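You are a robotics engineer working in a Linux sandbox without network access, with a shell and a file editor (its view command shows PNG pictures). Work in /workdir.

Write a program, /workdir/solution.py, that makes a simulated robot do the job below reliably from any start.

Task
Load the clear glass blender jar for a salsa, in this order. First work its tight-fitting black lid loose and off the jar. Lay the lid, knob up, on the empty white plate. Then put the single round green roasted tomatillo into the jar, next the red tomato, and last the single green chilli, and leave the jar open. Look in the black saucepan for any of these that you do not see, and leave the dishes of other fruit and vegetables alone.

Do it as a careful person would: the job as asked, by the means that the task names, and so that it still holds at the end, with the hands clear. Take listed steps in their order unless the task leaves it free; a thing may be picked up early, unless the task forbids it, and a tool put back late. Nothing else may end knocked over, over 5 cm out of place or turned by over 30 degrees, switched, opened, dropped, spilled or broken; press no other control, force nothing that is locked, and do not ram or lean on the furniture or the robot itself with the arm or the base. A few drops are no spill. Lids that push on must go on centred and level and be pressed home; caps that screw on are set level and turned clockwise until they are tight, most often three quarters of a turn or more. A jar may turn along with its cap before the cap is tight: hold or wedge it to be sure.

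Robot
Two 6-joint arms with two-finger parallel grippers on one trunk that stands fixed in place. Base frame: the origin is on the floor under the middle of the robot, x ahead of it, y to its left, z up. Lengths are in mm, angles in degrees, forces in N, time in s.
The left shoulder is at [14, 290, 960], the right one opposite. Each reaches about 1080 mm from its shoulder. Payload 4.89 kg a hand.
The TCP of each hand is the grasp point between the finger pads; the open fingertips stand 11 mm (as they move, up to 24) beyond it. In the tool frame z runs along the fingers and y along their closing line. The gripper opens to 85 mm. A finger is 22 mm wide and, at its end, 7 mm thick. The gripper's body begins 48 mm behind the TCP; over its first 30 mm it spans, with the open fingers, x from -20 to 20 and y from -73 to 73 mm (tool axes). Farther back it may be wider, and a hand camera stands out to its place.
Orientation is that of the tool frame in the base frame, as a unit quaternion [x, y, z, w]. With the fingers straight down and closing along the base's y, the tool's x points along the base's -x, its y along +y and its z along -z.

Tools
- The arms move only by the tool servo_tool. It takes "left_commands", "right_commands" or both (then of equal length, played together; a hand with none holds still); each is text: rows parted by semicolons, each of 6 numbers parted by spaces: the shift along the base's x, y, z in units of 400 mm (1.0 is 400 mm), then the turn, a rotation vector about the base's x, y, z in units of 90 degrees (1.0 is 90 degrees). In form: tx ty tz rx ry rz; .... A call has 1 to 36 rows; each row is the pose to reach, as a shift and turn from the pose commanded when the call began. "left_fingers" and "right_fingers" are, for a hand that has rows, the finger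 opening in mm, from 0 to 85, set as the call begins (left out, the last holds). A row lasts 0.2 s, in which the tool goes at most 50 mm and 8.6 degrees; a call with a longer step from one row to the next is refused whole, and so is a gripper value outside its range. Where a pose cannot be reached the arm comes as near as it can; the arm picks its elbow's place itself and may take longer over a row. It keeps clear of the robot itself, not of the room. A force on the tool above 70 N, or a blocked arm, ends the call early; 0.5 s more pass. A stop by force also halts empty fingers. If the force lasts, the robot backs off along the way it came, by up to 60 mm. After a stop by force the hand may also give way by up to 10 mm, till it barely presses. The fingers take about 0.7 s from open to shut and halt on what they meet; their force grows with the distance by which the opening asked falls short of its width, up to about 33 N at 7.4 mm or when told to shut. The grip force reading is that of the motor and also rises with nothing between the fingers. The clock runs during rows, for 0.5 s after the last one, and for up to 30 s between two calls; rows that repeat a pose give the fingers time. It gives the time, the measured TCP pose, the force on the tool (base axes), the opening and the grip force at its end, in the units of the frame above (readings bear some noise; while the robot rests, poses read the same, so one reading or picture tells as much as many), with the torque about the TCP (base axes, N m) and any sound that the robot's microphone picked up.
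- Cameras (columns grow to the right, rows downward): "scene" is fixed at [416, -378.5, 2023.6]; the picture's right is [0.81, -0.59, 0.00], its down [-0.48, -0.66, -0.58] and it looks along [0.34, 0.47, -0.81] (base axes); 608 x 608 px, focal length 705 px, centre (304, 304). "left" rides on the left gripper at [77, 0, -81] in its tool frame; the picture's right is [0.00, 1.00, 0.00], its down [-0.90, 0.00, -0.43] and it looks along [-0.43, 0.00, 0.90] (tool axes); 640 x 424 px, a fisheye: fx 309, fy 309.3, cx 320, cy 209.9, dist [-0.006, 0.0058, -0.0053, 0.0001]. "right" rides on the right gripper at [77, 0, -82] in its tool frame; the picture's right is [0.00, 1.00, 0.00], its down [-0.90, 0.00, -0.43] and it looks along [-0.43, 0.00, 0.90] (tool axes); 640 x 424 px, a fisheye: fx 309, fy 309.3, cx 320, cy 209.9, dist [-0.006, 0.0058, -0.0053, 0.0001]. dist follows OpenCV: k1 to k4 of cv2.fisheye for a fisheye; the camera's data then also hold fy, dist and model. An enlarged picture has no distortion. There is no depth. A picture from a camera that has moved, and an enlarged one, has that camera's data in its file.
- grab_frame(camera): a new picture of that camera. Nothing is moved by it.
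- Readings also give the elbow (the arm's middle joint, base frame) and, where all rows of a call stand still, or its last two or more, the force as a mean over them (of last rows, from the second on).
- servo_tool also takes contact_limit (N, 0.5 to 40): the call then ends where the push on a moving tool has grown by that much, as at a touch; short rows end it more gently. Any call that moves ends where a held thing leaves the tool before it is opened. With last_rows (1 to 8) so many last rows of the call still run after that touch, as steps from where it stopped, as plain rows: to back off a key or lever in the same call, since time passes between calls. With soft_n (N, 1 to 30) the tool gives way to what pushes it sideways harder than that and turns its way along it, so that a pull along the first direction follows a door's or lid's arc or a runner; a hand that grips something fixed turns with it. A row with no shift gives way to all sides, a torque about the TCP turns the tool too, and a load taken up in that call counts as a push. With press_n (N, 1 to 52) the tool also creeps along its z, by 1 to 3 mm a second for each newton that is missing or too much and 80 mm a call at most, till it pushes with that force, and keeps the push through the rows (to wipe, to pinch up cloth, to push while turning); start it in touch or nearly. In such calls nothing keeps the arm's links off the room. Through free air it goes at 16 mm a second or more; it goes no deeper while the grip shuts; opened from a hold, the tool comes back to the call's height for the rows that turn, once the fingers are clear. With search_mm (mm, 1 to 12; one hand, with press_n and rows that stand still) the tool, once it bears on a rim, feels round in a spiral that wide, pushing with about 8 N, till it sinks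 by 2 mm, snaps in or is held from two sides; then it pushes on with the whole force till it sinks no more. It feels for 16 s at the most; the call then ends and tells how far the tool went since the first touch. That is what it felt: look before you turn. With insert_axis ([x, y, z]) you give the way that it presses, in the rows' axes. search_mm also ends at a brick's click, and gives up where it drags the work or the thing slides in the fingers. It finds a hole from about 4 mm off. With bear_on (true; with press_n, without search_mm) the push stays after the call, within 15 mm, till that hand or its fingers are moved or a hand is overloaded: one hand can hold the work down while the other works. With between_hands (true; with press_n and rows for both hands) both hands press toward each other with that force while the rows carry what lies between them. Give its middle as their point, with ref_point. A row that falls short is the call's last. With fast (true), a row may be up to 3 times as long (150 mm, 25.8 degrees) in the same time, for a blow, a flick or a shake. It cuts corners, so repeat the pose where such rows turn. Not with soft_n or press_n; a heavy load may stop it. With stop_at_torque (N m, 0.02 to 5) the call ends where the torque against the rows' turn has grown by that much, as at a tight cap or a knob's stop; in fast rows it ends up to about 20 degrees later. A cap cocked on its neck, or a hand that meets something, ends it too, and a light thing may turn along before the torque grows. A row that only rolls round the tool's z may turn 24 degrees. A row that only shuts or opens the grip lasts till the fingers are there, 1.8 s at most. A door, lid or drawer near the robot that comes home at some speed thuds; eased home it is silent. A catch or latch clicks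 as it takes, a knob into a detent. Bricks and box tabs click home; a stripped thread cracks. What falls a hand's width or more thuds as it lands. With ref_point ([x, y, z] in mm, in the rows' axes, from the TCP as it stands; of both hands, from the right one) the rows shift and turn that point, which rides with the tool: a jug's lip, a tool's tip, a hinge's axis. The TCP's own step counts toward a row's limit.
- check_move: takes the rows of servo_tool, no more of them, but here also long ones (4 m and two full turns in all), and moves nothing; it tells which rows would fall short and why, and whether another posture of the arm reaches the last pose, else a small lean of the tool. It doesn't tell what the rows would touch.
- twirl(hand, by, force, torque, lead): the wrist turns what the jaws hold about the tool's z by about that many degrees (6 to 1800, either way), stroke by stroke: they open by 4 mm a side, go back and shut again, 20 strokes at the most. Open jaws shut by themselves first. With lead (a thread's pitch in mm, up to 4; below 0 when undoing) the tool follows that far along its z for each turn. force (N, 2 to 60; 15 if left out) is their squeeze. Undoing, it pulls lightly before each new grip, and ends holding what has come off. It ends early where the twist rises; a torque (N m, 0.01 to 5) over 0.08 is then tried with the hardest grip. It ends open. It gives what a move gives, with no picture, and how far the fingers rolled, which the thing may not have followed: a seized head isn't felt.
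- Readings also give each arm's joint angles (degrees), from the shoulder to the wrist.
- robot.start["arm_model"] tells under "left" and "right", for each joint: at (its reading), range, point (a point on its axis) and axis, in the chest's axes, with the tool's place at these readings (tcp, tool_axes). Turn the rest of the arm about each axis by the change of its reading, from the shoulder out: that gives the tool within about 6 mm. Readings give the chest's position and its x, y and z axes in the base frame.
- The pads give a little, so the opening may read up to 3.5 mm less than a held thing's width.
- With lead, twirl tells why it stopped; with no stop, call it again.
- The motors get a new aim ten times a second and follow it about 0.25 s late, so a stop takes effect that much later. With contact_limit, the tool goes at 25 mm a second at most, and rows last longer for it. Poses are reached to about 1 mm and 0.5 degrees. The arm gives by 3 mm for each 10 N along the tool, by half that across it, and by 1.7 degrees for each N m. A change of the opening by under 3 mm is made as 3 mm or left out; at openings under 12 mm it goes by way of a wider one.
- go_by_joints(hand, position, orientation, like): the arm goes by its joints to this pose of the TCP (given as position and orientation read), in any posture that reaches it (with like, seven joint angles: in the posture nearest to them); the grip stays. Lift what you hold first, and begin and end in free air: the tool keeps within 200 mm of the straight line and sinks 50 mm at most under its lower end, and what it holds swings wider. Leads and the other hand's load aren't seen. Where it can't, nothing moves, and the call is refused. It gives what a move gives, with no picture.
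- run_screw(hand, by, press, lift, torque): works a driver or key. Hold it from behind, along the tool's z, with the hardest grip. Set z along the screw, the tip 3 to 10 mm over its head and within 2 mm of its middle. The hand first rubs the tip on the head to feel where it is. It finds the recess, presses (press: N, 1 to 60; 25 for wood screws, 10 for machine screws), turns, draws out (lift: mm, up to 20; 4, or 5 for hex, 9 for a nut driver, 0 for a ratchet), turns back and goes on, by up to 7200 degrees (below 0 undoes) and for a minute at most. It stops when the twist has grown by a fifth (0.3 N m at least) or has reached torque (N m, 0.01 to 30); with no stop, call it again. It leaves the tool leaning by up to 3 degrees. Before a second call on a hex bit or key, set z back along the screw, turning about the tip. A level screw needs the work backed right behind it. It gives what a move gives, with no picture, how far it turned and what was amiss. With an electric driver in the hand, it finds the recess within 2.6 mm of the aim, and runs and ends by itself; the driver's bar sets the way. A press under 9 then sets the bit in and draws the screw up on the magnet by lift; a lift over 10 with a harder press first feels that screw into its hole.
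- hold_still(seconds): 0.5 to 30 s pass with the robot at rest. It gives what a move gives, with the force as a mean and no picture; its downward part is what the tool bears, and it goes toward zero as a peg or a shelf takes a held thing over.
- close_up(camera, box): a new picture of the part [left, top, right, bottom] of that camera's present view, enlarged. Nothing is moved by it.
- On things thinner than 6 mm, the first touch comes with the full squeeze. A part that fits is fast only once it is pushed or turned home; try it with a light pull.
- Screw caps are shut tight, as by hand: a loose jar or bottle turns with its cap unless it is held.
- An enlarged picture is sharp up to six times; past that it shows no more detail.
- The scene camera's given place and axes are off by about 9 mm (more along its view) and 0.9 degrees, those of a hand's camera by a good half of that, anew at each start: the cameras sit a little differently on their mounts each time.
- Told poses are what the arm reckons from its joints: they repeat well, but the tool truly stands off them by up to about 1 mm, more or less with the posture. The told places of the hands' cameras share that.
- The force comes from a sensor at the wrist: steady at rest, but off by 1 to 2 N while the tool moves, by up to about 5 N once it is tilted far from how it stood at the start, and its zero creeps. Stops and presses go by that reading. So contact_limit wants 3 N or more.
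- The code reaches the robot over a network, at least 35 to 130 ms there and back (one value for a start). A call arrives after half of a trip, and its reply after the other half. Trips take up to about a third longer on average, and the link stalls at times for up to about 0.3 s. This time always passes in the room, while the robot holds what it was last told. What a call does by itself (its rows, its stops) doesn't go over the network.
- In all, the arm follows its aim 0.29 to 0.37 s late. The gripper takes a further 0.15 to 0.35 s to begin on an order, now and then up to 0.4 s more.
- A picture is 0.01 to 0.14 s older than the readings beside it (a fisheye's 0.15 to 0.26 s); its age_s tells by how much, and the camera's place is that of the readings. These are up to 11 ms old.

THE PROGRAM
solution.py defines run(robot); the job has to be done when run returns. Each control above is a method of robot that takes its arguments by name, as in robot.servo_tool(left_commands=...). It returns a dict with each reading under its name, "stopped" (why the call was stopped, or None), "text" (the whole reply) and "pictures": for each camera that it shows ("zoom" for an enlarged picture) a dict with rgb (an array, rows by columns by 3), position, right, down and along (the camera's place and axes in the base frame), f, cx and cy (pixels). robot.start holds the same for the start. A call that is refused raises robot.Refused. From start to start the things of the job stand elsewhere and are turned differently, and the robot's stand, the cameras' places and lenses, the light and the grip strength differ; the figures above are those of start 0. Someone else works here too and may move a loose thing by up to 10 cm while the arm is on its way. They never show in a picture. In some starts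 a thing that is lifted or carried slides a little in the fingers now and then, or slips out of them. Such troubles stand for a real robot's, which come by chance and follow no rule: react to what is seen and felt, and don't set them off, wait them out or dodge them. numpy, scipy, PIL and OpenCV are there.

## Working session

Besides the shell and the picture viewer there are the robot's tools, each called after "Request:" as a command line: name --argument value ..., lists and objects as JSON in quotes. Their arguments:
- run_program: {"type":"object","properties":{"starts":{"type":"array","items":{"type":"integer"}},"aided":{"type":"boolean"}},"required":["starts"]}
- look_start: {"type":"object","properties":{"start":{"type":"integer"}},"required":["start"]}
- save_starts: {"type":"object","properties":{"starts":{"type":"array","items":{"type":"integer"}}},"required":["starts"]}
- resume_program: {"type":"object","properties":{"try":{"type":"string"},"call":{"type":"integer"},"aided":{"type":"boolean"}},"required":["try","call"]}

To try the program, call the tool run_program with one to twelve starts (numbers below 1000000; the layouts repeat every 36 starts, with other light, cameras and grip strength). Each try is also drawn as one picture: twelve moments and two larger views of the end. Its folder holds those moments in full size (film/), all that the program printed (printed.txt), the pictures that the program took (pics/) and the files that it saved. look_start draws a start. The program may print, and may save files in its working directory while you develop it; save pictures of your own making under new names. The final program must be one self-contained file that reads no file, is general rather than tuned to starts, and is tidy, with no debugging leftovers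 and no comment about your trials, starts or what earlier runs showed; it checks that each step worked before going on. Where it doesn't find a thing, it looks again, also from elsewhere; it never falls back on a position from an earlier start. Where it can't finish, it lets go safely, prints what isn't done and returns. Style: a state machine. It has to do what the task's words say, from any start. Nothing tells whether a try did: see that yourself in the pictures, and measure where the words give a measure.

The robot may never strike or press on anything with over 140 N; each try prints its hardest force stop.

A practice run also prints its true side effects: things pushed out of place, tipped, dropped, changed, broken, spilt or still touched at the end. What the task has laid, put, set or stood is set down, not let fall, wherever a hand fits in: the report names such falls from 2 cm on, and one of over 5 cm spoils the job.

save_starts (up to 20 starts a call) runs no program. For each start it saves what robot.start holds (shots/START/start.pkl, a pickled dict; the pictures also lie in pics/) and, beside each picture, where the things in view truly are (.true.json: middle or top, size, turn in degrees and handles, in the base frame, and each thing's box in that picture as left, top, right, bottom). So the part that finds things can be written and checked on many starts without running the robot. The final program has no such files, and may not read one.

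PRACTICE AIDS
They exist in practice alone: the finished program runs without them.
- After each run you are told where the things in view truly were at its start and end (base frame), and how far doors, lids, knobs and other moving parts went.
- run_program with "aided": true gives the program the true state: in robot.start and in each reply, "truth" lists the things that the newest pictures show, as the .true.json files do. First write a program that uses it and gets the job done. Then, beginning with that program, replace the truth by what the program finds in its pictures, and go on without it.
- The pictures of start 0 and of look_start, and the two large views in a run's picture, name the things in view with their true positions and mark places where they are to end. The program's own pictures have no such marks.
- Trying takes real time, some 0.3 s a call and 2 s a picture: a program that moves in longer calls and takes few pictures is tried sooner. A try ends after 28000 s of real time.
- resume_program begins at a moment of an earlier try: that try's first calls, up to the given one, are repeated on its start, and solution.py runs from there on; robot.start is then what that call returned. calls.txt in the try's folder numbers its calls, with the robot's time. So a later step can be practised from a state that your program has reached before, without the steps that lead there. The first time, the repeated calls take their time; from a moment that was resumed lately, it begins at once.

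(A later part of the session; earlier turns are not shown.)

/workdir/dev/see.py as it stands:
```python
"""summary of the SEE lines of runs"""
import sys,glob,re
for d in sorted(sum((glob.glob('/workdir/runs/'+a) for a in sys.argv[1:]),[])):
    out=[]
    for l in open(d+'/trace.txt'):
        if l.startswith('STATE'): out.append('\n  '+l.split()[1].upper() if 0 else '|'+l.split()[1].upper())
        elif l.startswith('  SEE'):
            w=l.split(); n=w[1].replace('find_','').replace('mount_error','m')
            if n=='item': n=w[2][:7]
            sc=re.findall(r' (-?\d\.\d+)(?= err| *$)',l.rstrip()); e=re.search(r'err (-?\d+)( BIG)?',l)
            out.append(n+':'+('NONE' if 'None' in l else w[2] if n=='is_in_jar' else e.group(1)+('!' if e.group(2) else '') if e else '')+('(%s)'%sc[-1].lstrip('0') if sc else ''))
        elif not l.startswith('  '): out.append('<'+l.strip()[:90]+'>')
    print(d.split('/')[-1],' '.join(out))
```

Request:
run_program --starts '[93,94,95,63,64,65,67,68,69,70,71,72]' --aided true

```text
start 93: the program ran to its end; ended at 234 s after 122 calls; force stops 0; side effects: none; picture: runs/026_start93/film.png
truly, at the start (base frame, mm): blender jar middle [797.0, 116.0, 1017.0], turned -20.0 degrees; blender lid middle [774.0, 124.0, 1150.0], turned -20.0 degrees; enamel plate middle [823.0, 396.0, 911.0], turned 7.0 degrees; roasted tomatillo middle [939.0, -284.0, 964.0], turned -93.0 degrees; plum tomato middle [901.0, -205.0, 972.0], turned -95.0 degrees; jalapeno chilli middle [1035.0, 528.0, 911.0], turned -93.0 degrees
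truly, at the end (base frame, mm): blender jar middle [796.0, 124.0, 1017.0], turned -13.0 degrees; blender lid middle [824.0, 396.0, 927.0], turned -92.0 degrees; enamel plate middle [823.0, 396.0, 911.0], turned 7.0 degrees; roasted tomatillo middle [750.0, 146.0, 938.0], turned 150.0 degrees; plum tomato middle [794.0, 124.0, 948.0], turned -103.0 degrees; jalapeno chilli middle [766.0, 145.0, 965.0], turned -115.0 degrees
truly, parts that move: blender rotor turns from 0 (shut) to 360 (open) degrees: -0 at the start, -0 to 13.9 on the way, 13.8 at the end; oven knob turns from 0 (shut) to 240 (open) degrees: 0 at the start, 0 to 0 on the way, 0 at the end; oven light button slides from 0 (shut) to 4 (open) mm: -0 at the start, -0 to -0 on the way, -0 at the end; front left burner knob turns from 0 (shut) to 160 (open) degrees: 0 at the start, 0 to 0 on the way, 0 at the end; pot drawer slides from 0 (shut) to 350 (open) mm: 0 at the start, 0 to 0 on the way, 0 at the end; pan drawer slides from 0 (shut) to 350 (open) mm: 0 at the start, 0 to 0 on the way, 0 at the end; back left burner knob turns from 0 (shut) to 160 (open) degrees: 0 at the start, 0 to 0 on the way, 0 at the end; centre burner knob turns from 0 (shut) to 160 (open) degrees: 0 at the start, 0 to 0 on the way, 0 at the end
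The jar is loaded and open.
END clock 234 calls 122 cpu 29 troubles 0

start 94: the program ran to its end; ended at 280 s after 135 calls; force stops 0; side effects: none; picture: runs/026_start94/film.png
truly, at the start (base frame, mm): blender jar middle [735.0, 207.0, 1017.0], turned -172.0 degrees; blender lid middle [759.0, 211.0, 1150.0], turned -172.0 degrees; enamel plate middle [769.0, 502.0, 911.0], turned -175.0 degrees; roasted tomatillo middle [889.0, -285.0, 964.0], turned -93.0 degrees; plum tomato middle [851.0, -205.0, 972.0], turned -95.0 degrees; jalapeno chilli middle [1002.0, 163.0, 911.0], turned 173.0 degrees
truly, at the end (base frame, mm): blender jar middle [753.0, 156.0, 1017.0], turned -170.0 degrees; blender lid middle [772.0, 503.0, 927.0], turned 178.0 degrees; enamel plate middle [769.0, 502.0, 911.0], turned -175.0 degrees; roasted tomatillo middle [749.0, 153.0, 938.0], turned -120.0 degrees; plum tomato middle [786.0, 171.0, 957.0], turned -155.0 degrees; jalapeno chilli middle [761.0, 131.0, 952.0], turned -168.0 degrees; saucepan middle [903.0, -308.0, 1005.0], turned -52.0 degrees
truly, parts that move: blender rotor turns from 0 (shut) to 360 (open) degrees: -0 at the start, -0 to 0.3 on the way, 0.3 at the end; pot drawer slides from 0 (shut) to 350 (open) mm: 0 at the start, 0 to 0 on the way, 0 at the end; pan drawer slides from 0 (shut) to 350 (open) mm: 0 at the start, 0 to 0 on the way, 0 at the end; oven knob turns from 0 (shut) to 240 (open) degrees: 0 at the start, 0 to 0 on the way, 0 at the end; oven light button slides from 0 (shut) to 4 (open) mm: -0 at the start, -0 to -0 on the way, -0 at the end; front left burner knob turns from 0 (shut) to 160 (open) degrees: 0 at the start, 0 to 0 on the way, 0 at the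 end; back left burner knob turns from 0 (shut) to 160 (open) degrees: 0 at the start, 0 to 0 on the way, 0 at the end; centre burner knob turns from 0 (shut) to 160 (open) degrees: 0 at the start, 0 to 0 on the way, 0 at the end
The jar is loaded and open.
END clock 280 calls 135 cpu 36 troubles 0

start 95: the program ran to its end; ended at 241 s after 119 calls; force stops 0; side effects: none; picture: runs/026_start95/film.png
truly, at the start (base frame, mm): blender jar middle [850.0, 35.0, 1017.0], turned -10.0 degrees; blender lid middle [826.0, 39.0, 1150.0], turned -10.0 degrees; enamel plate middle [797.0, 486.0, 911.0], turned 38.0 degrees; roasted tomatillo middle [889.0, -334.0, 964.0], turned -93.0 degrees; plum tomato middle [851.0, -255.0, 972.0], turned -95.0 degrees; jalapeno chilli middle [770.0, 268.0, 911.0], turned -85.0 degrees
truly, at the end (base frame, mm): blender jar middle [849.0, 33.0, 1017.0], turned -12.0 degrees; blender lid middle [798.0, 486.0, 927.0], turned -83.0 degrees; enamel plate middle [797.0, 486.0, 911.0], turned 38.0 degrees; roasted tomatillo middle [800.0, 31.0, 936.0], turned -69.0 degrees; plum tomato middle [844.0, 25.0, 948.0], turned -136.0 degrees; jalapeno chilli middle [825.0, 62.0, 942.0], turned -172.0 degrees
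truly, parts that move: blender rotor turns from 0 (shut) to 360 (open) degrees: -0 at the start, -0.3 to -0 on the way, -0.3 at the end; pot drawer slides from 0 (shut) to 350 (open) mm: 0 at the start, 0 to 0 on the way, 0 at the end; oven knob turns from 0 (shut) to 240 (open) degrees: 0 at the start, 0 to 0 on the way, 0 at the end; oven light button slides from 0 (shut) to 4 (open) mm: -0 at the start, -0 to -0 on the way, -0 at the end; front left burner knob turns from 0 (shut) to 160 (open) degrees: 0 at the start, 0 to 0 on the way, 0 at the end; pan drawer slides from 0 (shut) to 350 (open) mm: 0 at the start, 0 to 0 on the way, 0 at the end; back left burner knob turns from 0 (shut) to 160 (open) degrees: 0 at the start, 0 to 0 on the way, 0 at the end; centre burner knob turns from 0 (shut) to 160 (open) degrees: 0 at the start, 0 to 0 on the way, 0 at the end
The jar is loaded and open.
END clock 241 calls 119 cpu 34 troubles 0

start 63: the program ran to its end; ended at 298 s after 153 calls; force stops 0; side effects: none; picture: runs/026_start63/film.png
truly, at the start (base frame, mm): blender jar middle [792.0, 121.0, 1017.0], turned 103.0 degrees; blender lid middle [797.0, 98.0, 1150.0], turned 103.0 degrees; enamel plate middle [768.0, 465.0, 911.0], turned 164.0 degrees; roasted tomatillo middle [889.0, -484.0, 964.0], turned -93.0 degrees; plum tomato middle [851.0, -405.0, 972.0], turned -95.0 degrees; jalapeno chilli middle [964.0, 8.0, 911.0], turned 140.0 degrees
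truly, at the end (base frame, mm): blender jar middle [794.0, 126.0, 1017.0], turned 108.0 degrees; blender lid middle [768.0, 465.0, 927.0], turned 140.0 degrees; enamel plate middle [768.0, 465.0, 911.0], turned 164.0 degrees; roasted tomatillo middle [783.0, 121.0, 935.0], turned -62.0 degrees; plum tomato middle [809.0, 82.0, 947.0], turned -165.0 degrees; jalapeno chilli middle [834.0, 116.0, 953.0], turned -31.0 degrees
truly, parts that move: blender rotor turns from 0 (shut) to 360 (open) degrees: -0 at the start, -1.5 to -0 on the way, -1.4 at the end; pot drawer slides from 0 (shut) to 350 (open) mm: 0 at the start, 0 to 0 on the way, 0 at the end; pan drawer slides from 0 (shut) to 350 (open) mm: 0 at the start, 0 to 0 on the way, 0 at the end; oven light button slides from 0 (shut) to 4 (open) mm: -0 at the start, -0 to -0 on the way, -0 at the end; oven knob turns from 0 (shut) to 240 (open) degrees: 0 at the start, 0 to 0 on the way, 0 at the end; front left burner knob turns from 0 (shut) to 160 (open) degrees: 0 at the start, 0 to 0 on the way, 0 at the end; back left burner knob turns from 0 (shut) to 160 (open) degrees: 0 at the start, 0 to 0 on the way, 0 at the end; centre burner knob turns from 0 (shut) to 160 (open) degrees: 0 at the start, 0 to 0 on the way, 0 at the end
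The jar is loaded and open.
END clock 298 calls 153 cpu 37 troubles 0

start 64: the program ran to its end; ended at 262 s after 134 calls; force stops 0; side effects: none; picture: runs/026_start64/film.png
truly, at the start (base frame, mm): blender jar middle [881.0, -34.0, 1017.0], turned 54.0 degrees; blender lid middle [867.0, -53.0, 1150.0], turned 54.0 degrees; enamel plate middle [697.0, 401.0, 911.0], turned -166.0 degrees; roasted tomatillo middle [839.0, -435.0, 964.0], turned -93.0 degrees; plum tomato middle [800.0, -355.0, 972.0], turned -95.0 degrees; jalapeno chilli middle [961.0, 202.0, 911.0], turned 141.0 degrees
truly, at the end (base frame, mm): blender jar middle [873.0, -40.0, 1017.0], turned 58.0 degrees; blender lid middle [698.0, 394.0, 929.0], turned 126.0 degrees; enamel plate middle [697.0, 400.0, 911.0], turned -166.0 degrees; roasted tomatillo middle [837.0, -56.0, 935.0], turned -101.0 degrees; plum tomato middle [874.0, -76.0, 951.0], turned 58.0 degrees; jalapeno chilli middle [831.0, -67.0, 957.0], turned 102.0 degrees
truly, parts that move: blender rotor turns from 0 (shut) to 360 (open) degrees: -0 at the start, -0.5 to 1.4 on the way, 1.4 at the end; pot drawer slides from 0 (shut) to 350 (open) mm: 0 at the start, 0 to 0 on the way, 0 at the end; oven knob turns from 0 (shut) to 240 (open) degrees: 0 at the start, 0 to 0 on the way, 0 at the end; pan drawer slides from 0 (shut) to 350 (open) mm: 0 at the start, 0 to 0 on the way, 0 at the end; front left burner knob turns from 0 (shut) to 160 (open) degrees: 0 at the start, 0 to 0 on the way, 0 at the end; back left burner knob turns from 0 (shut) to 160 (open) degrees: 0 at the start, 0 to 0 on the way, 0 at the end; centre burner knob turns from 0 (shut) to 160 (open) degrees: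 0 at the start, 0 to 0 on the way, 0 at the end
The jar is loaded and open.
END clock 262 calls 134 cpu 32 troubles 0

start 65: the program ran to its end; ended at 210 s after 99 calls; force stops 0; side effects: none; picture: runs/026_start65/film.png
truly, at the start (base frame, mm): blender jar middle [780.0, -39.0, 1017.0], turned 134.0 degrees; blender lid middle [797.0, -56.0, 1150.0], turned 134.0 degrees; enamel plate middle [802.0, 386.0, 911.0], turned 56.0 degrees; roasted tomatillo middle [889.0, -384.0, 964.0], turned -93.0 degrees; plum tomato middle [851.0, -305.0, 972.0], turned -95.0 degrees; jalapeno chilli middle [995.0, -4.0, 911.0], turned 138.0 degrees
truly, at the end (base frame, mm): blender jar middle [782.0, -39.0, 1017.0], turned 134.0 degrees; blender lid middle [802.0, 386.0, 927.0], turned 124.0 degrees; enamel plate middle [802.0, 386.0, 911.0], turned 56.0 degrees; roasted tomatillo middle [773.0, -57.0, 938.0], turned -15.0 degrees; plum tomato middle [820.0, -55.0, 950.0], turned -84.0 degrees; jalapeno chilli middle [786.0, -37.0, 951.0], turned 69.0 degrees
truly, parts that move: blender rotor turns from 0 (shut) to 360 (open) degrees: -0 at the start, -10 to 0.1 on the way, -9.7 at the end; pot drawer slides from 0 (shut) to 350 (open) mm: 0 at the start, 0 to 0 on the way, 0 at the end; oven knob turns from 0 (shut) to 240 (open) degrees: 0 at the start, 0 to 0 on the way, 0 at the end; oven light button slides from 0 (shut) to 4 (open) mm: -0 at the start, -0 to -0 on the way, -0 at the end; pan drawer slides from 0 (shut) to 350 (open) mm: 0 at the start, 0 to 0 on the way, 0 at the end; front left burner knob turns from 0 (shut) to 160 (open) degrees: 0 at the start, 0 to 0 on the way, 0 at the end; back left burner knob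 turns from 0 (shut) to 160 (open) degrees: 0 at the start, 0 to 0 on the way, 0 at the end; centre burner knob turns from 0 (shut) to 160 (open) degrees: 0 at the start, 0 to 0 on the way, 0 at the end
The jar is loaded and open.
END clock 210 calls 99 cpu 33 troubles 0

start 67: the program ran to its end; ended at 199 s after 102 calls; force stops 0; side effects: none; picture: runs/026_start67/film.png
truly, at the start (base frame, mm): blender jar middle [883.0, 79.0, 1017.0], turned 161.0 degrees; blender lid middle [906.0, 72.0, 1150.0], turned 161.0 degrees; enamel plate middle [819.0, 494.0, 911.0], turned -74.0 degrees; roasted tomatillo middle [889.0, -285.0, 964.0], turned -93.0 degrees; plum tomato middle [851.0, -205.0, 972.0], turned -95.0 degrees; jalapeno chilli middle [913.0, 260.0, 911.0], turned 26.0 degrees
truly, at the end (base frame, mm): blender jar middle [884.0, 80.0, 1017.0], turned 162.0 degrees; blender lid middle [825.0, 496.0, 929.0], turned 151.0 degrees; enamel plate middle [819.0, 494.0, 911.0], turned -74.0 degrees; roasted tomatillo middle [893.0, 47.0, 939.0], turned -180.0 degrees; plum tomato middle [930.0, 75.0, 951.0], turned -87.0 degrees; jalapeno chilli middle [882.0, 74.0, 946.0], turned -107.0 degrees; saucepan middle [903.0, -308.0, 1005.0], turned -52.0 degrees
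truly, parts that move: blender rotor turns from 0 (shut) to 360 (open) degrees: -0 at the start, -1.1 to 2.4 on the way, -1.1 at the end; pot drawer slides from 0 (shut) to 350 (open) mm: 0 at the start, 0 to 0 on the way, 0 at the end; oven knob turns from 0 (shut) to 240 (open) degrees: 0 at the start, 0 to 0 on the way, 0 at the end; oven light button slides from 0 (shut) to 4 (open) mm: -0 at the start, -0 to -0 on the way, -0 at the end; pan drawer slides from 0 (shut) to 350 (open) mm: 0 at the start, 0 to 0 on the way, 0 at the end; front left burner knob turns from 0 (shut) to 160 (open) degrees: 0 at the start, 0 to 0 on the way, 0 at the end; back left burner knob turns from 0 (shut) to 160 (open) degrees: 0 at the start, 0 to 0 on the way, 0 at the end; centre burner knob turns from 0 (shut) to 160 (open) degrees: 0 at the start, 0 to 0 on the way, 0 at the end
The jar is loaded and open.
END clock 199 calls 102 cpu 25 troubles 0

start 68: the program ran to its end; ended at 242 s after 117 calls; force stops 0; side effects: none; picture: runs/026_start68/film.png
truly, at the start (base frame, mm): blender jar middle [784.0, 143.0, 1017.0], turned 25.0 degrees; blender lid middle [762.0, 133.0, 1150.0], turned 25.0 degrees; enamel plate middle [850.0, 639.0, 911.0], turned 132.0 degrees; roasted tomatillo middle [889.0, -335.0, 964.0], turned -93.0 degrees; plum tomato middle [851.0, -255.0, 972.0], turned -95.0 degrees; jalapeno chilli middle [944.0, 340.0, 911.0], turned -10.0 degrees
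truly, at the end (base frame, mm): blender jar middle [785.0, 133.0, 1017.0], turned 20.0 degrees; blender lid middle [849.0, 639.0, 927.0], turned -34.0 degrees; enamel plate middle [850.0, 639.0, 911.0], turned 132.0 degrees; roasted tomatillo middle [742.0, 111.0, 935.0], turned -46.0 degrees; plum tomato middle [784.0, 123.0, 948.0], turned -98.0 degrees; jalapeno chilli middle [740.0, 151.0, 957.0], turned 169.0 degrees
truly, parts that move: blender rotor turns from 0 (shut) to 360 (open) degrees: -0 at the start, -5.1 to -0 on the way, -4.9 at the end; pot drawer slides from 0 (shut) to 350 (open) mm: 0 at the start, 0 to 0 on the way, 0 at the end; oven knob turns from 0 (shut) to 240 (open) degrees: 0 at the start, 0 to 0 on the way, 0 at the end; oven light button slides from 0 (shut) to 4 (open) mm: -0 at the start, -0 to -0 on the way, -0 at the end; pan drawer slides from 0 (shut) to 350 (open) mm: 0 at the start, 0 to 0 on the way, 0 at the end; front left burner knob turns from 0 (shut) to 160 (open) degrees: 0 at the start, 0 to 0 on the way, 0 at the end; back left burner knob turns from 0 (shut) to 160 (open) degrees: 0 at the start, 0 to 0 on the way, 0 at the end; centre burner knob turns from 0 (shut) to 160 (open) degrees: 0 at the start, 0 to 0 on the way, 0 at the end
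The jar is loaded and open.
END clock 242 calls 117 cpu 33 troubles 0

start 69: the program ran to its end; ended at 212 s after 110 calls; force stops 0; side effects: none; picture: runs/026_start69/film.png
truly, at the start (base frame, mm): blender jar middle [855.0, 74.0, 1017.0], turned 142.0 degrees; blender lid middle [874.0, 59.0, 1150.0], turned 142.0 degrees; enamel plate middle [856.0, 715.0, 911.0], turned -31.0 degrees; roasted tomatillo middle [939.0, -284.0, 964.0], turned -93.0 degrees; plum tomato middle [901.0, -205.0, 972.0], turned -95.0 degrees; jalapeno chilli middle [1000.0, 293.0, 911.0], turned -18.0 degrees
truly, at the end (base frame, mm): blender jar middle [855.0, 73.0, 1017.0], turned 142.0 degrees; blender lid middle [856.0, 716.0, 927.0], turned -137.0 degrees; enamel plate middle [856.0, 715.0, 911.0], turned -31.0 degrees; roasted tomatillo middle [895.0, 40.0, 938.0], turned -57.0 degrees; plum tomato middle [859.0, 74.0, 949.0], turned 44.0 degrees; jalapeno chilli middle [892.0, 57.0, 961.0], turned -132.0 degrees
truly, parts that move: blender rotor turns from 0 (shut) to 360 (open) degrees: -0 at the start, -7.2 to 0.2 on the way, -5.5 at the end; pot drawer slides from 0 (shut) to 350 (open) mm: 0 at the start, 0 to 0 on the way, 0 at the end; oven knob turns from 0 (shut) to 240 (open) degrees: 0 at the start, 0 to 0 on the way, 0 at the end; oven light button slides from 0 (shut) to 4 (open) mm: -0 at the start, -0 to -0 on the way, -0 at the end; pan drawer slides from 0 (shut) to 350 (open) mm: 0 at the start, 0 to 0 on the way, 0 at the end; front left burner knob turns from 0 (shut) to 160 (open) degrees: 0 at the start, 0 to 0 on the way, 0 at the end
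The jar is loaded and open.
END clock 212 calls 110 cpu 27 troubles 0

start 70: the program ran to its end; ended at 276 s after 144 calls; force stops 0; side effects: none; picture: runs/026_start70/film.png
truly, at the start (base frame, mm): blender jar middle [909.0, 74.0, 1017.0], turned 7.0 degrees; blender lid middle [885.0, 72.0, 1150.0], turned 7.0 degrees; enamel plate middle [809.0, 434.0, 911.0], turned 173.0 degrees; roasted tomatillo middle [939.0, -285.0, 964.0], turned -93.0 degrees; plum tomato middle [901.0, -205.0, 972.0], turned -95.0 degrees; jalapeno chilli middle [1082.0, 232.0, 911.0], turned 152.0 degrees
truly, at the end (base frame, mm): blender jar middle [906.0, 47.0, 1017.0], turned -7.0 degrees; blender lid middle [807.0, 433.0, 927.0], turned -96.0 degrees; enamel plate middle [808.0, 432.0, 911.0], turned 175.0 degrees; roasted tomatillo middle [858.0, 51.0, 935.0], turned -99.0 degrees; plum tomato middle [901.0, 41.0, 950.0], turned -112.0 degrees; jalapeno chilli middle [873.0, 71.0, 952.0], turned -150.0 degrees
truly, parts that move: blender rotor turns from 0 (shut) to 360 (open) degrees: -0 at the start, -0 to 11.9 on the way, 11.9 at the end; pot drawer slides from 0 (shut) to 350 (open) mm: 0 at the start, 0 to 0 on the way, 0 at the end; oven knob turns from 0 (shut) to 240 (open) degrees: 0 at the start, 0 to 0 on the way, 0 at the end; oven light button slides from 0 (shut) to 4 (open) mm: -0 at the start, -0 to -0 on the way, -0 at the end; front left burner knob turns from 0 (shut) to 160 (open) degrees: 0 at the start, 0 to 0 on the way, 0 at the end; pan drawer slides from 0 (shut) to 350 (open) mm: 0 at the start, 0 to 0 on the way, 0 at the end; back left burner knob turns from 0 (shut) to 160 (open) degrees: 0 at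 the start, 0 to 0 on the way, 0 at the end; centre burner knob turns from 0 (shut) to 160 (open) degrees: 0 at the start, 0 to 0 on the way, 0 at the end
The jar is loaded and open.
END clock 276 calls 144 cpu 30 troubles 0

start 71: the program ran to its end; ended at 204 s after 100 calls; force stops 0; side effects: none; picture: runs/026_start71/film.png
truly, at the start (base frame, mm): blender jar middle [976.0, 81.0, 1017.0], turned -106.0 degrees; blender lid middle [983.0, 104.0, 1150.0], turned -106.0 degrees; enamel plate middle [878.0, 554.0, 911.0], turned 164.0 degrees; roasted tomatillo middle [939.0, -284.0, 964.0], turned -93.0 degrees; plum tomato middle [901.0, -205.0, 972.0], turned -95.0 degrees; jalapeno chilli middle [957.0, 304.0, 911.0], turned 87.0 degrees
truly, at the end (base frame, mm): blender jar middle [976.0, 81.0, 1017.0], turned -106.0 degrees; blender lid middle [876.0, 553.0, 927.0], turned -26.0 degrees; enamel plate middle [878.0, 554.0, 911.0], turned 164.0 degrees; roasted tomatillo middle [962.0, 108.0, 937.0], turned 3.0 degrees; plum tomato middle [998.0, 88.0, 948.0], turned -141.0 degrees; jalapeno chilli middle [983.0, 133.0, 945.0], turned 1.0 degrees
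truly, parts that move: blender rotor turns from 0 (shut) to 360 (open) degrees: -0 at the start, -1 to 3.7 on the way, 3.7 at the end; oven knob turns from 0 (shut) to 240 (open) degrees: 0 at the start, 0 to 0 on the way, 0 at the end; oven light button slides from 0 (shut) to 4 (open) mm: -0 at the start, -0 to -0 on the way, -0 at the end; pot drawer slides from 0 (shut) to 350 (open) mm: 0 at the start, 0 to 0 on the way, 0 at the end; pan drawer slides from 0 (shut) to 350 (open) mm: 0 at the start, 0 to 0 on the way, 0 at the end; front left burner knob turns from 0 (shut) to 160 (open) degrees: 0 at the start, 0 to 0 on the way, 0 at the end; back left burner knob turns from 0 (shut) to 160 (open) degrees: 0 at the start, 0 to 0 on the way, 0 at the end
The jar is loaded and open.
END clock 204 calls 100 cpu 20 troubles 0

start 72: the program ran to its end; ended at 303 s after 170 calls; force stops 0; side effects: none; picture: runs/026_start72/film.png
truly, at the start (base frame, mm): blender jar middle [1046.0, 93.0, 1017.0], turned -13.0 degrees; blender lid middle [1022.0, 99.0, 1150.0], turned -13.0 degrees; enamel plate middle [849.0, 638.0, 911.0], turned 47.0 degrees; roasted tomatillo middle [939.0, -285.0, 964.0], turned -93.0 degrees; plum tomato middle [901.0, -205.0, 972.0], turned -95.0 degrees; jalapeno chilli middle [936.0, 270.0, 911.0], turned -8.0 degrees
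truly, at the end (base frame, mm): blender jar middle [1031.0, 83.0, 1017.0], turned -19.0 degrees; blender lid middle [853.0, 635.0, 929.0], turned -117.0 degrees; enamel plate middle [849.0, 637.0, 911.0], turned 47.0 degrees; roasted tomatillo middle [1032.0, 97.0, 936.0], turned 0.0 degrees; plum tomato middle [990.0, 85.0, 950.0], turned -75.0 degrees; jalapeno chilli middle [1037.0, 90.0, 959.0], turned -88.0 degrees
truly, parts that move: blender rotor turns from 0 (shut) to 360 (open) degrees: -0 at the start, -0.1 to 48.3 on the way, 48.3 at the end; pot drawer slides from 0 (shut) to 350 (open) mm: 0 at the start, 0 to 0 on the way, 0 at the end; oven knob turns from 0 (shut) to 240 (open) degrees: 0 at the start, 0 to 0 on the way, 0 at the end; oven light button slides from 0 (shut) to 4 (open) mm: -0 at the start, -0 to -0 on the way, -0 at the end; pan drawer slides from 0 (shut) to 350 (open) mm: 0 at the start, 0 to 0 on the way, 0 at the end; front left burner knob turns from 0 (shut) to 160 (open) degrees: 0 at the start, 0 to 0 on the way, 0 at the end; back left burner knob turns from 0 (shut) to 160 (open) degrees: 0 at the start, 0 to 0 on the way, 0 at the end; centre burner knob turns from 0 (shut) to 160 (open) degrees: 0 at the start, 0 to 0 on the way, 0 at the end
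The jar is loaded and open.
END clock 303 calls 170 cpu 28 troubles 0
```

```bash
cd /workdir; python dev/see.py '026*' | sed 's/|CALIBRATE m:([.0-9]*) m:([.0-9]*) //' | cut -c1-1100
```

```text
026_start63 corner:(.56) |SURVEY pan:2(.74) plate:5(.71) knob:3(.71) handle:-0(.55) chilli:6(.67) tomato:2(.59) tomatil:3(.57) |SLIDE_JAR knob:1(.79) knob:1(.79) |PICK chilli:10(.56) |SET_DOWN |SLIDE_JAR knob:1(.78) knob:1(.79) |TURN_JAR knob:2(.79) knob:1(.78) |PULL_LID jar:4(.5) handle:-1(.76) knob:1(.79) |LAY_LID plate:2(.56) knob:3(.64) |TURN_BACK jar:2(.48) jar:1(.45) |PICK pan:2(.63) tomatil:1(.49) |DELIVER jar:1(.49) |PEEK jar:1(.62) is_in_jar:tomatillo |PICK pan:3(.73) tomato:2(.65) |DELIVER jar:2(.52) |PEEK jar:0(.59) is_in_jar:tomato |PICK chilli:9(.72) |DELIVER jar:2(.46) |PEEK jar:0(.52) is_in_jar:chilli |CHECK |SURVEY pan:2(.71) plate:5(.57) knob:5(.62) jar:3(.45) handle:0(.63) <The jar is loaded and open.> <END clock 298 calls 153 cpu 37 troubles 0>
026_start64 corner:(.54) |SURVEY pan:4(.7) plate:2(.55) knob:6(.56) handle:-2(.25) chilli:17!(.66) tomato:7(.61) tomatil:7(.53) |TURN_JAR knob:2(.53) knob:2(.47) knob:1(.69) |PULL_LID jar:2(.53) handle:-0(.77) knob:3(.53) |LAY_LID plate:5(.55) plate:5(.58) knob:2(.52) |TURN_BACK jar:4(.5) jar:4(.51) jar:5(.5) |PICK pan:3(.69) tomatil:2(.54) pan:1(.7) tomatil:2(.62) |DELIVER jar:3(.56) |PEEK jar:2(.55) is_in_jar:tomatillo |PICK pan:1(.72) tomato:2(.68) |DELIVER jar:1(.47) |PEEK jar:2(.52) is_in_jar:tomato |PICK chilli:9(.7) chilli:10(.7) |DELIVER jar:14!(.42) jar:13(.44) |PEEK jar:1(.49) is_in_jar:chilli |CHECK |SURVEY pan:5(.68) plate:2(.5) knob:1(.5) jar:6(.49) handle:-1(.48) <The jar is loaded and open.> <END clock 262 calls 134 cpu 32 troubles 0>
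026_start65 corner:(.73) |SURVEY pan:3(.68) plate:1(.71) knob:1(.67) handle:-0(.72) chilli:5(.65) tomato:4(.58) tomatil:3(.56) |PULL_LID jar:1(.41) handle:-1(.55) knob:1(.62) |LAY_LID plate:1(.46) knob:1(.72) |PICK pan:2(.7) tomatil:1(.59) |DELIVER jar:1(.41) |PEEK jar:1(.52) is_in_jar:tomatillo |PICK pan:2(.56) tomato:4(.64) pan:2(.6) tomato:3(.63) |DELIVER jar:1(.3) |PEEK jar:1(.41) is_in_jar:tomato |PICK chilli:10(.53) |DELIVER jar:1(.51) |PEEK jar:1(.54) is_in_jar:chilli |CHECK |SURVEY pan:2(.73) plate:2(.67) knob:2(.72) jar:2(.43) handle:0(.73) <The jar is loaded and open.> <END clock 210 calls 99 cpu 33 troubles 0>
026_start67 corner:(.61) |SURVEY pan:5(.69) plate:4(.7) knob:5(.57) handle:2(.69) chilli:6(.67) tomato:4(.58) tomatil:8(.55) |PULL_LID jar:9(.49) handle:2(.64) knob:1(.61) |LAY_LID plate:8(.49) knob:3(.71) |PICK pan:6(.66) tomatil:3(.66) |DELIVER jar:3(.54) |PEEK jar:1(.61) is_in_jar:tomatillo |PICK pan:2(.67) tomato:1(.62) |DELIVER jar:4(.52) |PEEK jar:1(.53) is_in_jar:tomato |PICK chilli:11(.66) |DELIVER jar:1(.51) |PEEK jar:1(.47) is_in_jar:chilli |CHECK |SURVEY pan:4(.69) plate:4(.64) knob:4(.67) jar:7(.46) handle:1(.67) <The jar is loaded and open.> <END clock 199 calls 102 cpu 25 troubles 0>
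026_start68 corner:(.61) |SURVEY pan:2(.79) plate:3(.69) knob:3(.76) handle:0(.54) chilli:8(.58) tomato:1(.64) tomatil:2(.54) |TURN_JAR knob:2(.8) knob:0(.77) |PULL_LID jar:1(.6) handle:1(.46) knob:1(.73) |LAY_LID plate:1(.5) knob:1(.68) |TURN_BACK jar:1(.57) jar:2(.63) |PICK pan:2(.65) tomatil:1(.58) |DELIVER jar:1(.45) |PEEK jar:1(.59) is_in_jar:tomatillo |PICK pan:1(.73) tomato:1(.69) pan:2(.74) tomato:1(.68) |DELIVER jar:2(.55) |PEEK jar:1(.52) is_in_jar:tomato |PICK chilli:8(.73) |DELIVER jar:1(.56) |PEEK jar:1(.51) is_in_jar:chilli |CHECK |SURVEY pan:2(.8) plate:3(.7) knob:3(.7) jar:3(.43) handle:1(.68) <The jar is loaded and open.> <END clock 242 calls 117 cpu 33 troubles 0>
026_start69 corner:(.6) |SURVEY pan:3(.71) plate:2(.73) knob:4(.57) handle:1(.74) chilli:15!(.53) tomato:4(.57) tomatil:6(.44) |PULL_LID jar:12(.38) handle:-1(.5) knob:1(.7) |LAY_LID plate:0(.59) knob:2(.65) |PICK pan:1(.66) tomatil:0(.62) |DELIVER jar:2(.45) |PEEK jar:3(.63) is_in_jar:tomatillo |PICK pan:3(.67) tomato:2(.59) |DELIVER jar:8(.38) jar:2(.37) jar:9(.39) |PEEK jar:1(.52) is_in_jar:tomato |PICK chilli:8(.72) chilli:8(.72) |DELIVER jar:3(.52) |PEEK jar:2(.52) is_in_jar:chilli |CHECK |SURVEY pan:3(.69) plate:3(.68) knob:4(.7) jar:3(.43) handle:4(.76) <The jar is loaded and open.> <END clock 212 calls 110 cpu 27 troubles 0>
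026_start70 corner:(.6) |SURVEY pan:8(.71) plate:6(.64) knob:8(.61) handle:-2(.44) chilli:3(.6) tomato:12(.56) tomatil:9(.58) |TURN_JAR knob:4(.7) knob:3(.59) |PULL_LID jar:2(.47) handle:2(.45) jar:1(.52) handle:1(.6) knob:2(.55) |LAY_LID plate:15!(.43) plate:14!(.4) knob:2(.76) |TURN_BACK jar:18!(.33) jar:17!(.36) jar:3(.49) |PICK pan:2(.65) tomatil:1(.48) pan:2(.58) tomatil:1(.51) |DELIVER jar:3(.35) |PEEK jar:1(.54) is_in_jar:tomatillo |PICK pan:5(.71) tomato:4(.63) pan:2(.72) tomato:4(.64) |DELIVER jar:12(.41) jar:5(.43) jar:12(.42) |PEEK jar:2(.51) is_in_jar:tomato |PICK chilli:9(.63) chilli:3(.62) |DELIVER jar:3(.3) |PEEK jar:4(.38) is_in_jar:chilli |CHECK |SURVEY pan:8(.7) plate:7(.6) knob:6(.63) jar:8(.49) handle:-1(.6) <The jar is loaded and open.> <END clock 276 calls 144 cpu 30 troubles 0>
026_start71 corner:(.54) |SURVEY pan:4(.74) plate:1(.75) knob:3(.67) handle:-0(.68) chilli:5(.66) tomato:3(.58) tomatil:5(.54) |PULL_LID jar:3(.63) handle:2(.74) knob:2(.62) |LAY_LID plate:2(.55) knob:2(.68) |PICK pan:3(.7) tomatil:2(.6) |DELIVER jar:1(.59) |PEEK jar:2(.66) is_in_jar:tomatillo |PICK pan:2(.71) tomato:2(.65) |DELIVER jar:2(.57) |PEEK jar:2(.54) is_in_jar:tomato |PICK chilli:7(.67) |DELIVER jar:2(.61) |PEEK jar:2(.52) is_in_jar:chilli |CHECK |SURVEY pan:2(.75) plate:2(.69) knob:2(.68) jar:2(.56) handle:-0(.7) <The jar is loaded and open.> <END clock 204 calls 100 cpu 20 troubles 0>
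026_start72 corner:(.55) |SURVEY pan:4(.67) plate:3(.55) knob:13!(.54) handle:-1(.41) chilli:21!(.6) tomato:6(.58) tomatil:3(.52) |TURN_JAR knob:3(.63) knob:4(.62) knob:1(.58) |TURN_JAR knob:2(.64) knob:0(.61) |PULL_LID jar:2(.49) handle:1(.7) knob:2(.6) |LAY_LID plate:3(.38) knob:2(.61) |TURN_BACK jar:10(.39) jar:8(.4) jar:10(.4) jar:7(.41) jar:9(.38) jar:5(.49) |TURN_BACK jar:7(.45) jar:3(.46) jar:3(.45) jar:4(.58) |PICK pan:0(.66) tomatil:1(.57) |DELIVER jar:3(.5) |PEEK jar:0(.48) is_in_jar:tomatillo |PICK pan:1(.7) tomato:1(.63) |DELIVER jar:9(.47) jar:4(.48) |PEEK jar:1(.49) is_in_jar:tomato |PICK chilli:9(.72) chilli:9(.72) |DELIVER jar:3(.48) |PEEK jar:1(.3) is_in_jar:chilli |CHECK |SURVEY pan:3(.69) plate:3(.5) knob:1(.53) jar:9(.51) handle:1(.56) <The jar is loaded and open.> <END clock 303 calls 170 cpu 28 troubles 0>
026_start93 corner:(.66) |SURVEY pan:4(.74) plate:3(.64) knob:4(.7) handle:0(.57) chilli:6(.68) tomato:3(.58) tomatil:4(.49) |TURN_JAR knob:3(.79) knob:2(.72) |PULL_LID jar:2(.57) handle:1(.31) knob:1(.73) |LAY_LID plate:3(.56) knob:0(.65) |TURN_BACK jar:1(.5) jar:2(.51) |PICK pan:2(.64) tomatil:1(.52) |DELIVER jar:2(.38) |PEEK jar:3(.58) is_in_jar:tomatillo |PICK pan:1(.71) tomato:1(.64) |DELIVER jar:3(.48) |PEEK jar:1(.54) is_in_jar:tomato |PICK chilli:10(.74) |DELIVER jar:3(.63) |PEEK jar:2(.52) is_in_jar:chilli |CHECK |SURVEY pan:3(.76) plate:3(.61) knob:1(.5) jar:4(.48) handle:-1(.69) <The jar is loaded and open.> <END clock 234 calls 122 cpu 29 troubles 0>
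026_start94 corner:(.53) |SURVEY pan:4(.72) plate:4(.6) knob:2(.71) handle:-0(.57) chilli:15!(.66) tomato:3(.62) tomatil:6(.49) |SLIDE_JAR knob:1(.77) knob:1(.78) |PICK chilli:9(.72) |SET_DOWN |SLIDE_JAR knob:0(.73) knob:1(.76) |PULL_LID jar:1(.48) handle:0(.69) knob:1(.77) |LAY_LID plate:3(.52) knob:3(.63) |PICK pan:2(.67) tomatil:1(.6) |DELIVER jar:0(.51) jar:1(.5) |PEEK jar:1(.58) is_in_jar:tomatillo |PICK pan:1(.71) tomato:1(.69) |DELIVER jar:1(.49) |PEEK jar:2(.53) is_in_jar:tomato |PICK chilli:10(.72) |DELIVER jar:0(.46) |PEEK jar:2(.43) is_in_jar:chilli |CHECK |SURVEY pan:3(.7) plate:3(.52) knob:3(.64) jar:3(.44) handle:-2(.59) <The jar is loaded and open.> <END clock 280 calls 135 cpu 36 troubles 0>
026_start95 corner:(.65) |SURVEY pan:2(.74) plate:1(.79) knob:1(.71) handle:-1(.57) chilli:8(.69) tomato:3(.57) tomatil:3(.48) |TURN_JAR knob:1(.75) knob:0(.68) |PULL_LID jar:2(.6) handle:-0(.63) knob:1(.61) |LAY_LID plate:1(.54) knob:0(.72) |TURN_BACK jar:0(.55) jar:2(.63) |PICK pan:3(.61) tomatil:2(.58) |DELIVER jar:1(.43) |PEEK jar:1(.59) is_in_jar:tomatillo |PICK pan:1(.72) tomato:2(.62) pan:2(.72) tomato:3(.64) |DELIVER jar:1(.56) |PEEK jar:2(.56) is_in_jar:tomato |PICK chilli:6(.69) |DELIVER jar:1(.61) |PEEK jar:2(.49) is_in_jar:chilli |CHECK |SURVEY pan:1(.73) plate:1(.71) knob:2(.73) jar:2(.48) handle:0(.69) <The jar is loaded and open.> <END clock 241 calls 119 cpu 34 troubles 0>
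```

```bash
cd /workdir && grep -E "STATE|jar \[" runs/026_start94/trace.txt | cut -c1-220; echo; grep -E "STATE|jar \[" runs/026_start70/trace.txt | cut -c1-220
```

```text
STATE calibrate t=0
STATE survey t=10
STATE slide_jar t=18
  #21 41.9 l rows4  [758.0, 212.6, 1181.6] F [0.4, -0.2, -9.8] op 39.6 28.1   | jar [737, 209, 1020] y-172 t0 lid [760, 212, 1153] y-172 t0
  #22 44.6 l rows10  [707.0, 162.9, 1187.6] F [0.5, 0.0, -10.0] op 39.6 28.3   | jar [687, 159, 1026] y-172 t1 lid [709, 163, 1159] y-172 t1
  #23 46.3 l rows5  [707.3, 163.3, 1179.1] F [0.9, -0.5, -9.5] op 39.6 28.2   | jar [687, 159, 1018] y-172 t1 lid [710, 163, 1151] y-172 t1
STATE pick t=50
STATE set_down t=66
STATE slide_jar t=76
  #44 88.8 l rows4  [712.0, 162.9, 1180.5] F [0.7, -1.0, -10.0] op 39.6 27.9   | jar [690, 159, 1020] y-172 t0 lid [713, 162, 1153] y-172 t0
  #45 91.3 l rows9  [757.1, 211.4, 1186.5] F [0.7, -0.6, -9.4] op 39.6 27.9   | jar [735, 207, 1026] y-172 t0 lid [759, 211, 1159] y-172 t0
  #46 93.0 l rows5  [757.2, 211.6, 1177.8] F [1.0, -0.2, -9.5] op 39.6 27.6   | jar [735, 207, 1018] y-172 t0 lid [758, 211, 1150] y-172 t0
STATE pull_lid t=96
STATE lay_lid t=131
  #67 139.6 r rows18 {'right_fingers': 85.0} [620.1, -20.2, 1370.4] F [-1.2, 0.0, 0.3] op 85.3 0.1   | jar [753, 156, 1017] y-170 t0
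STATE pick t=147
STATE deliver t=168
STATE peek t=182
STATE pick t=191
STATE deliver t=212
STATE peek t=224
STATE pick t=233
STATE deliver t=251
STATE peek t=265
STATE check t=269
STATE survey t=269

STATE calibrate t=0
STATE survey t=10
STATE turn_jar t=19
  #23 45.1 l rows21  [882.6, 74.5, 1179.5] F [0.0, -1.5, 1.9] op 39.7 21.8   | jar [887, 44, 1017] y-87 t0 lid [886, 68, 1150] y-87 t0
STATE pull_lid t=48
STATE lay_lid t=92
STATE turn_back t=112
  #69 127.5 l rows1 {'left_fingers': 0.0} [812.4, 66.6, 1135.2] F [1.7, -1.1, 1.9] op 8.3 22.2   | jar [879, 30, 1019] y-100 t2
  #70 132.4 l rows21  [869.3, -18.5, 1134.7] F [-1.0, -2.1, 0.4] op 8.3 21.6   | jar [906, 47, 1017] y-7 t0
STATE pick t=135
STATE deliver t=156
STATE peek t=166
STATE pick t=177
STATE deliver t=199
STATE peek t=214
STATE pick t=224
STATE deliver t=245
STATE peek t=257
STATE check t=263
STATE survey t=263
```

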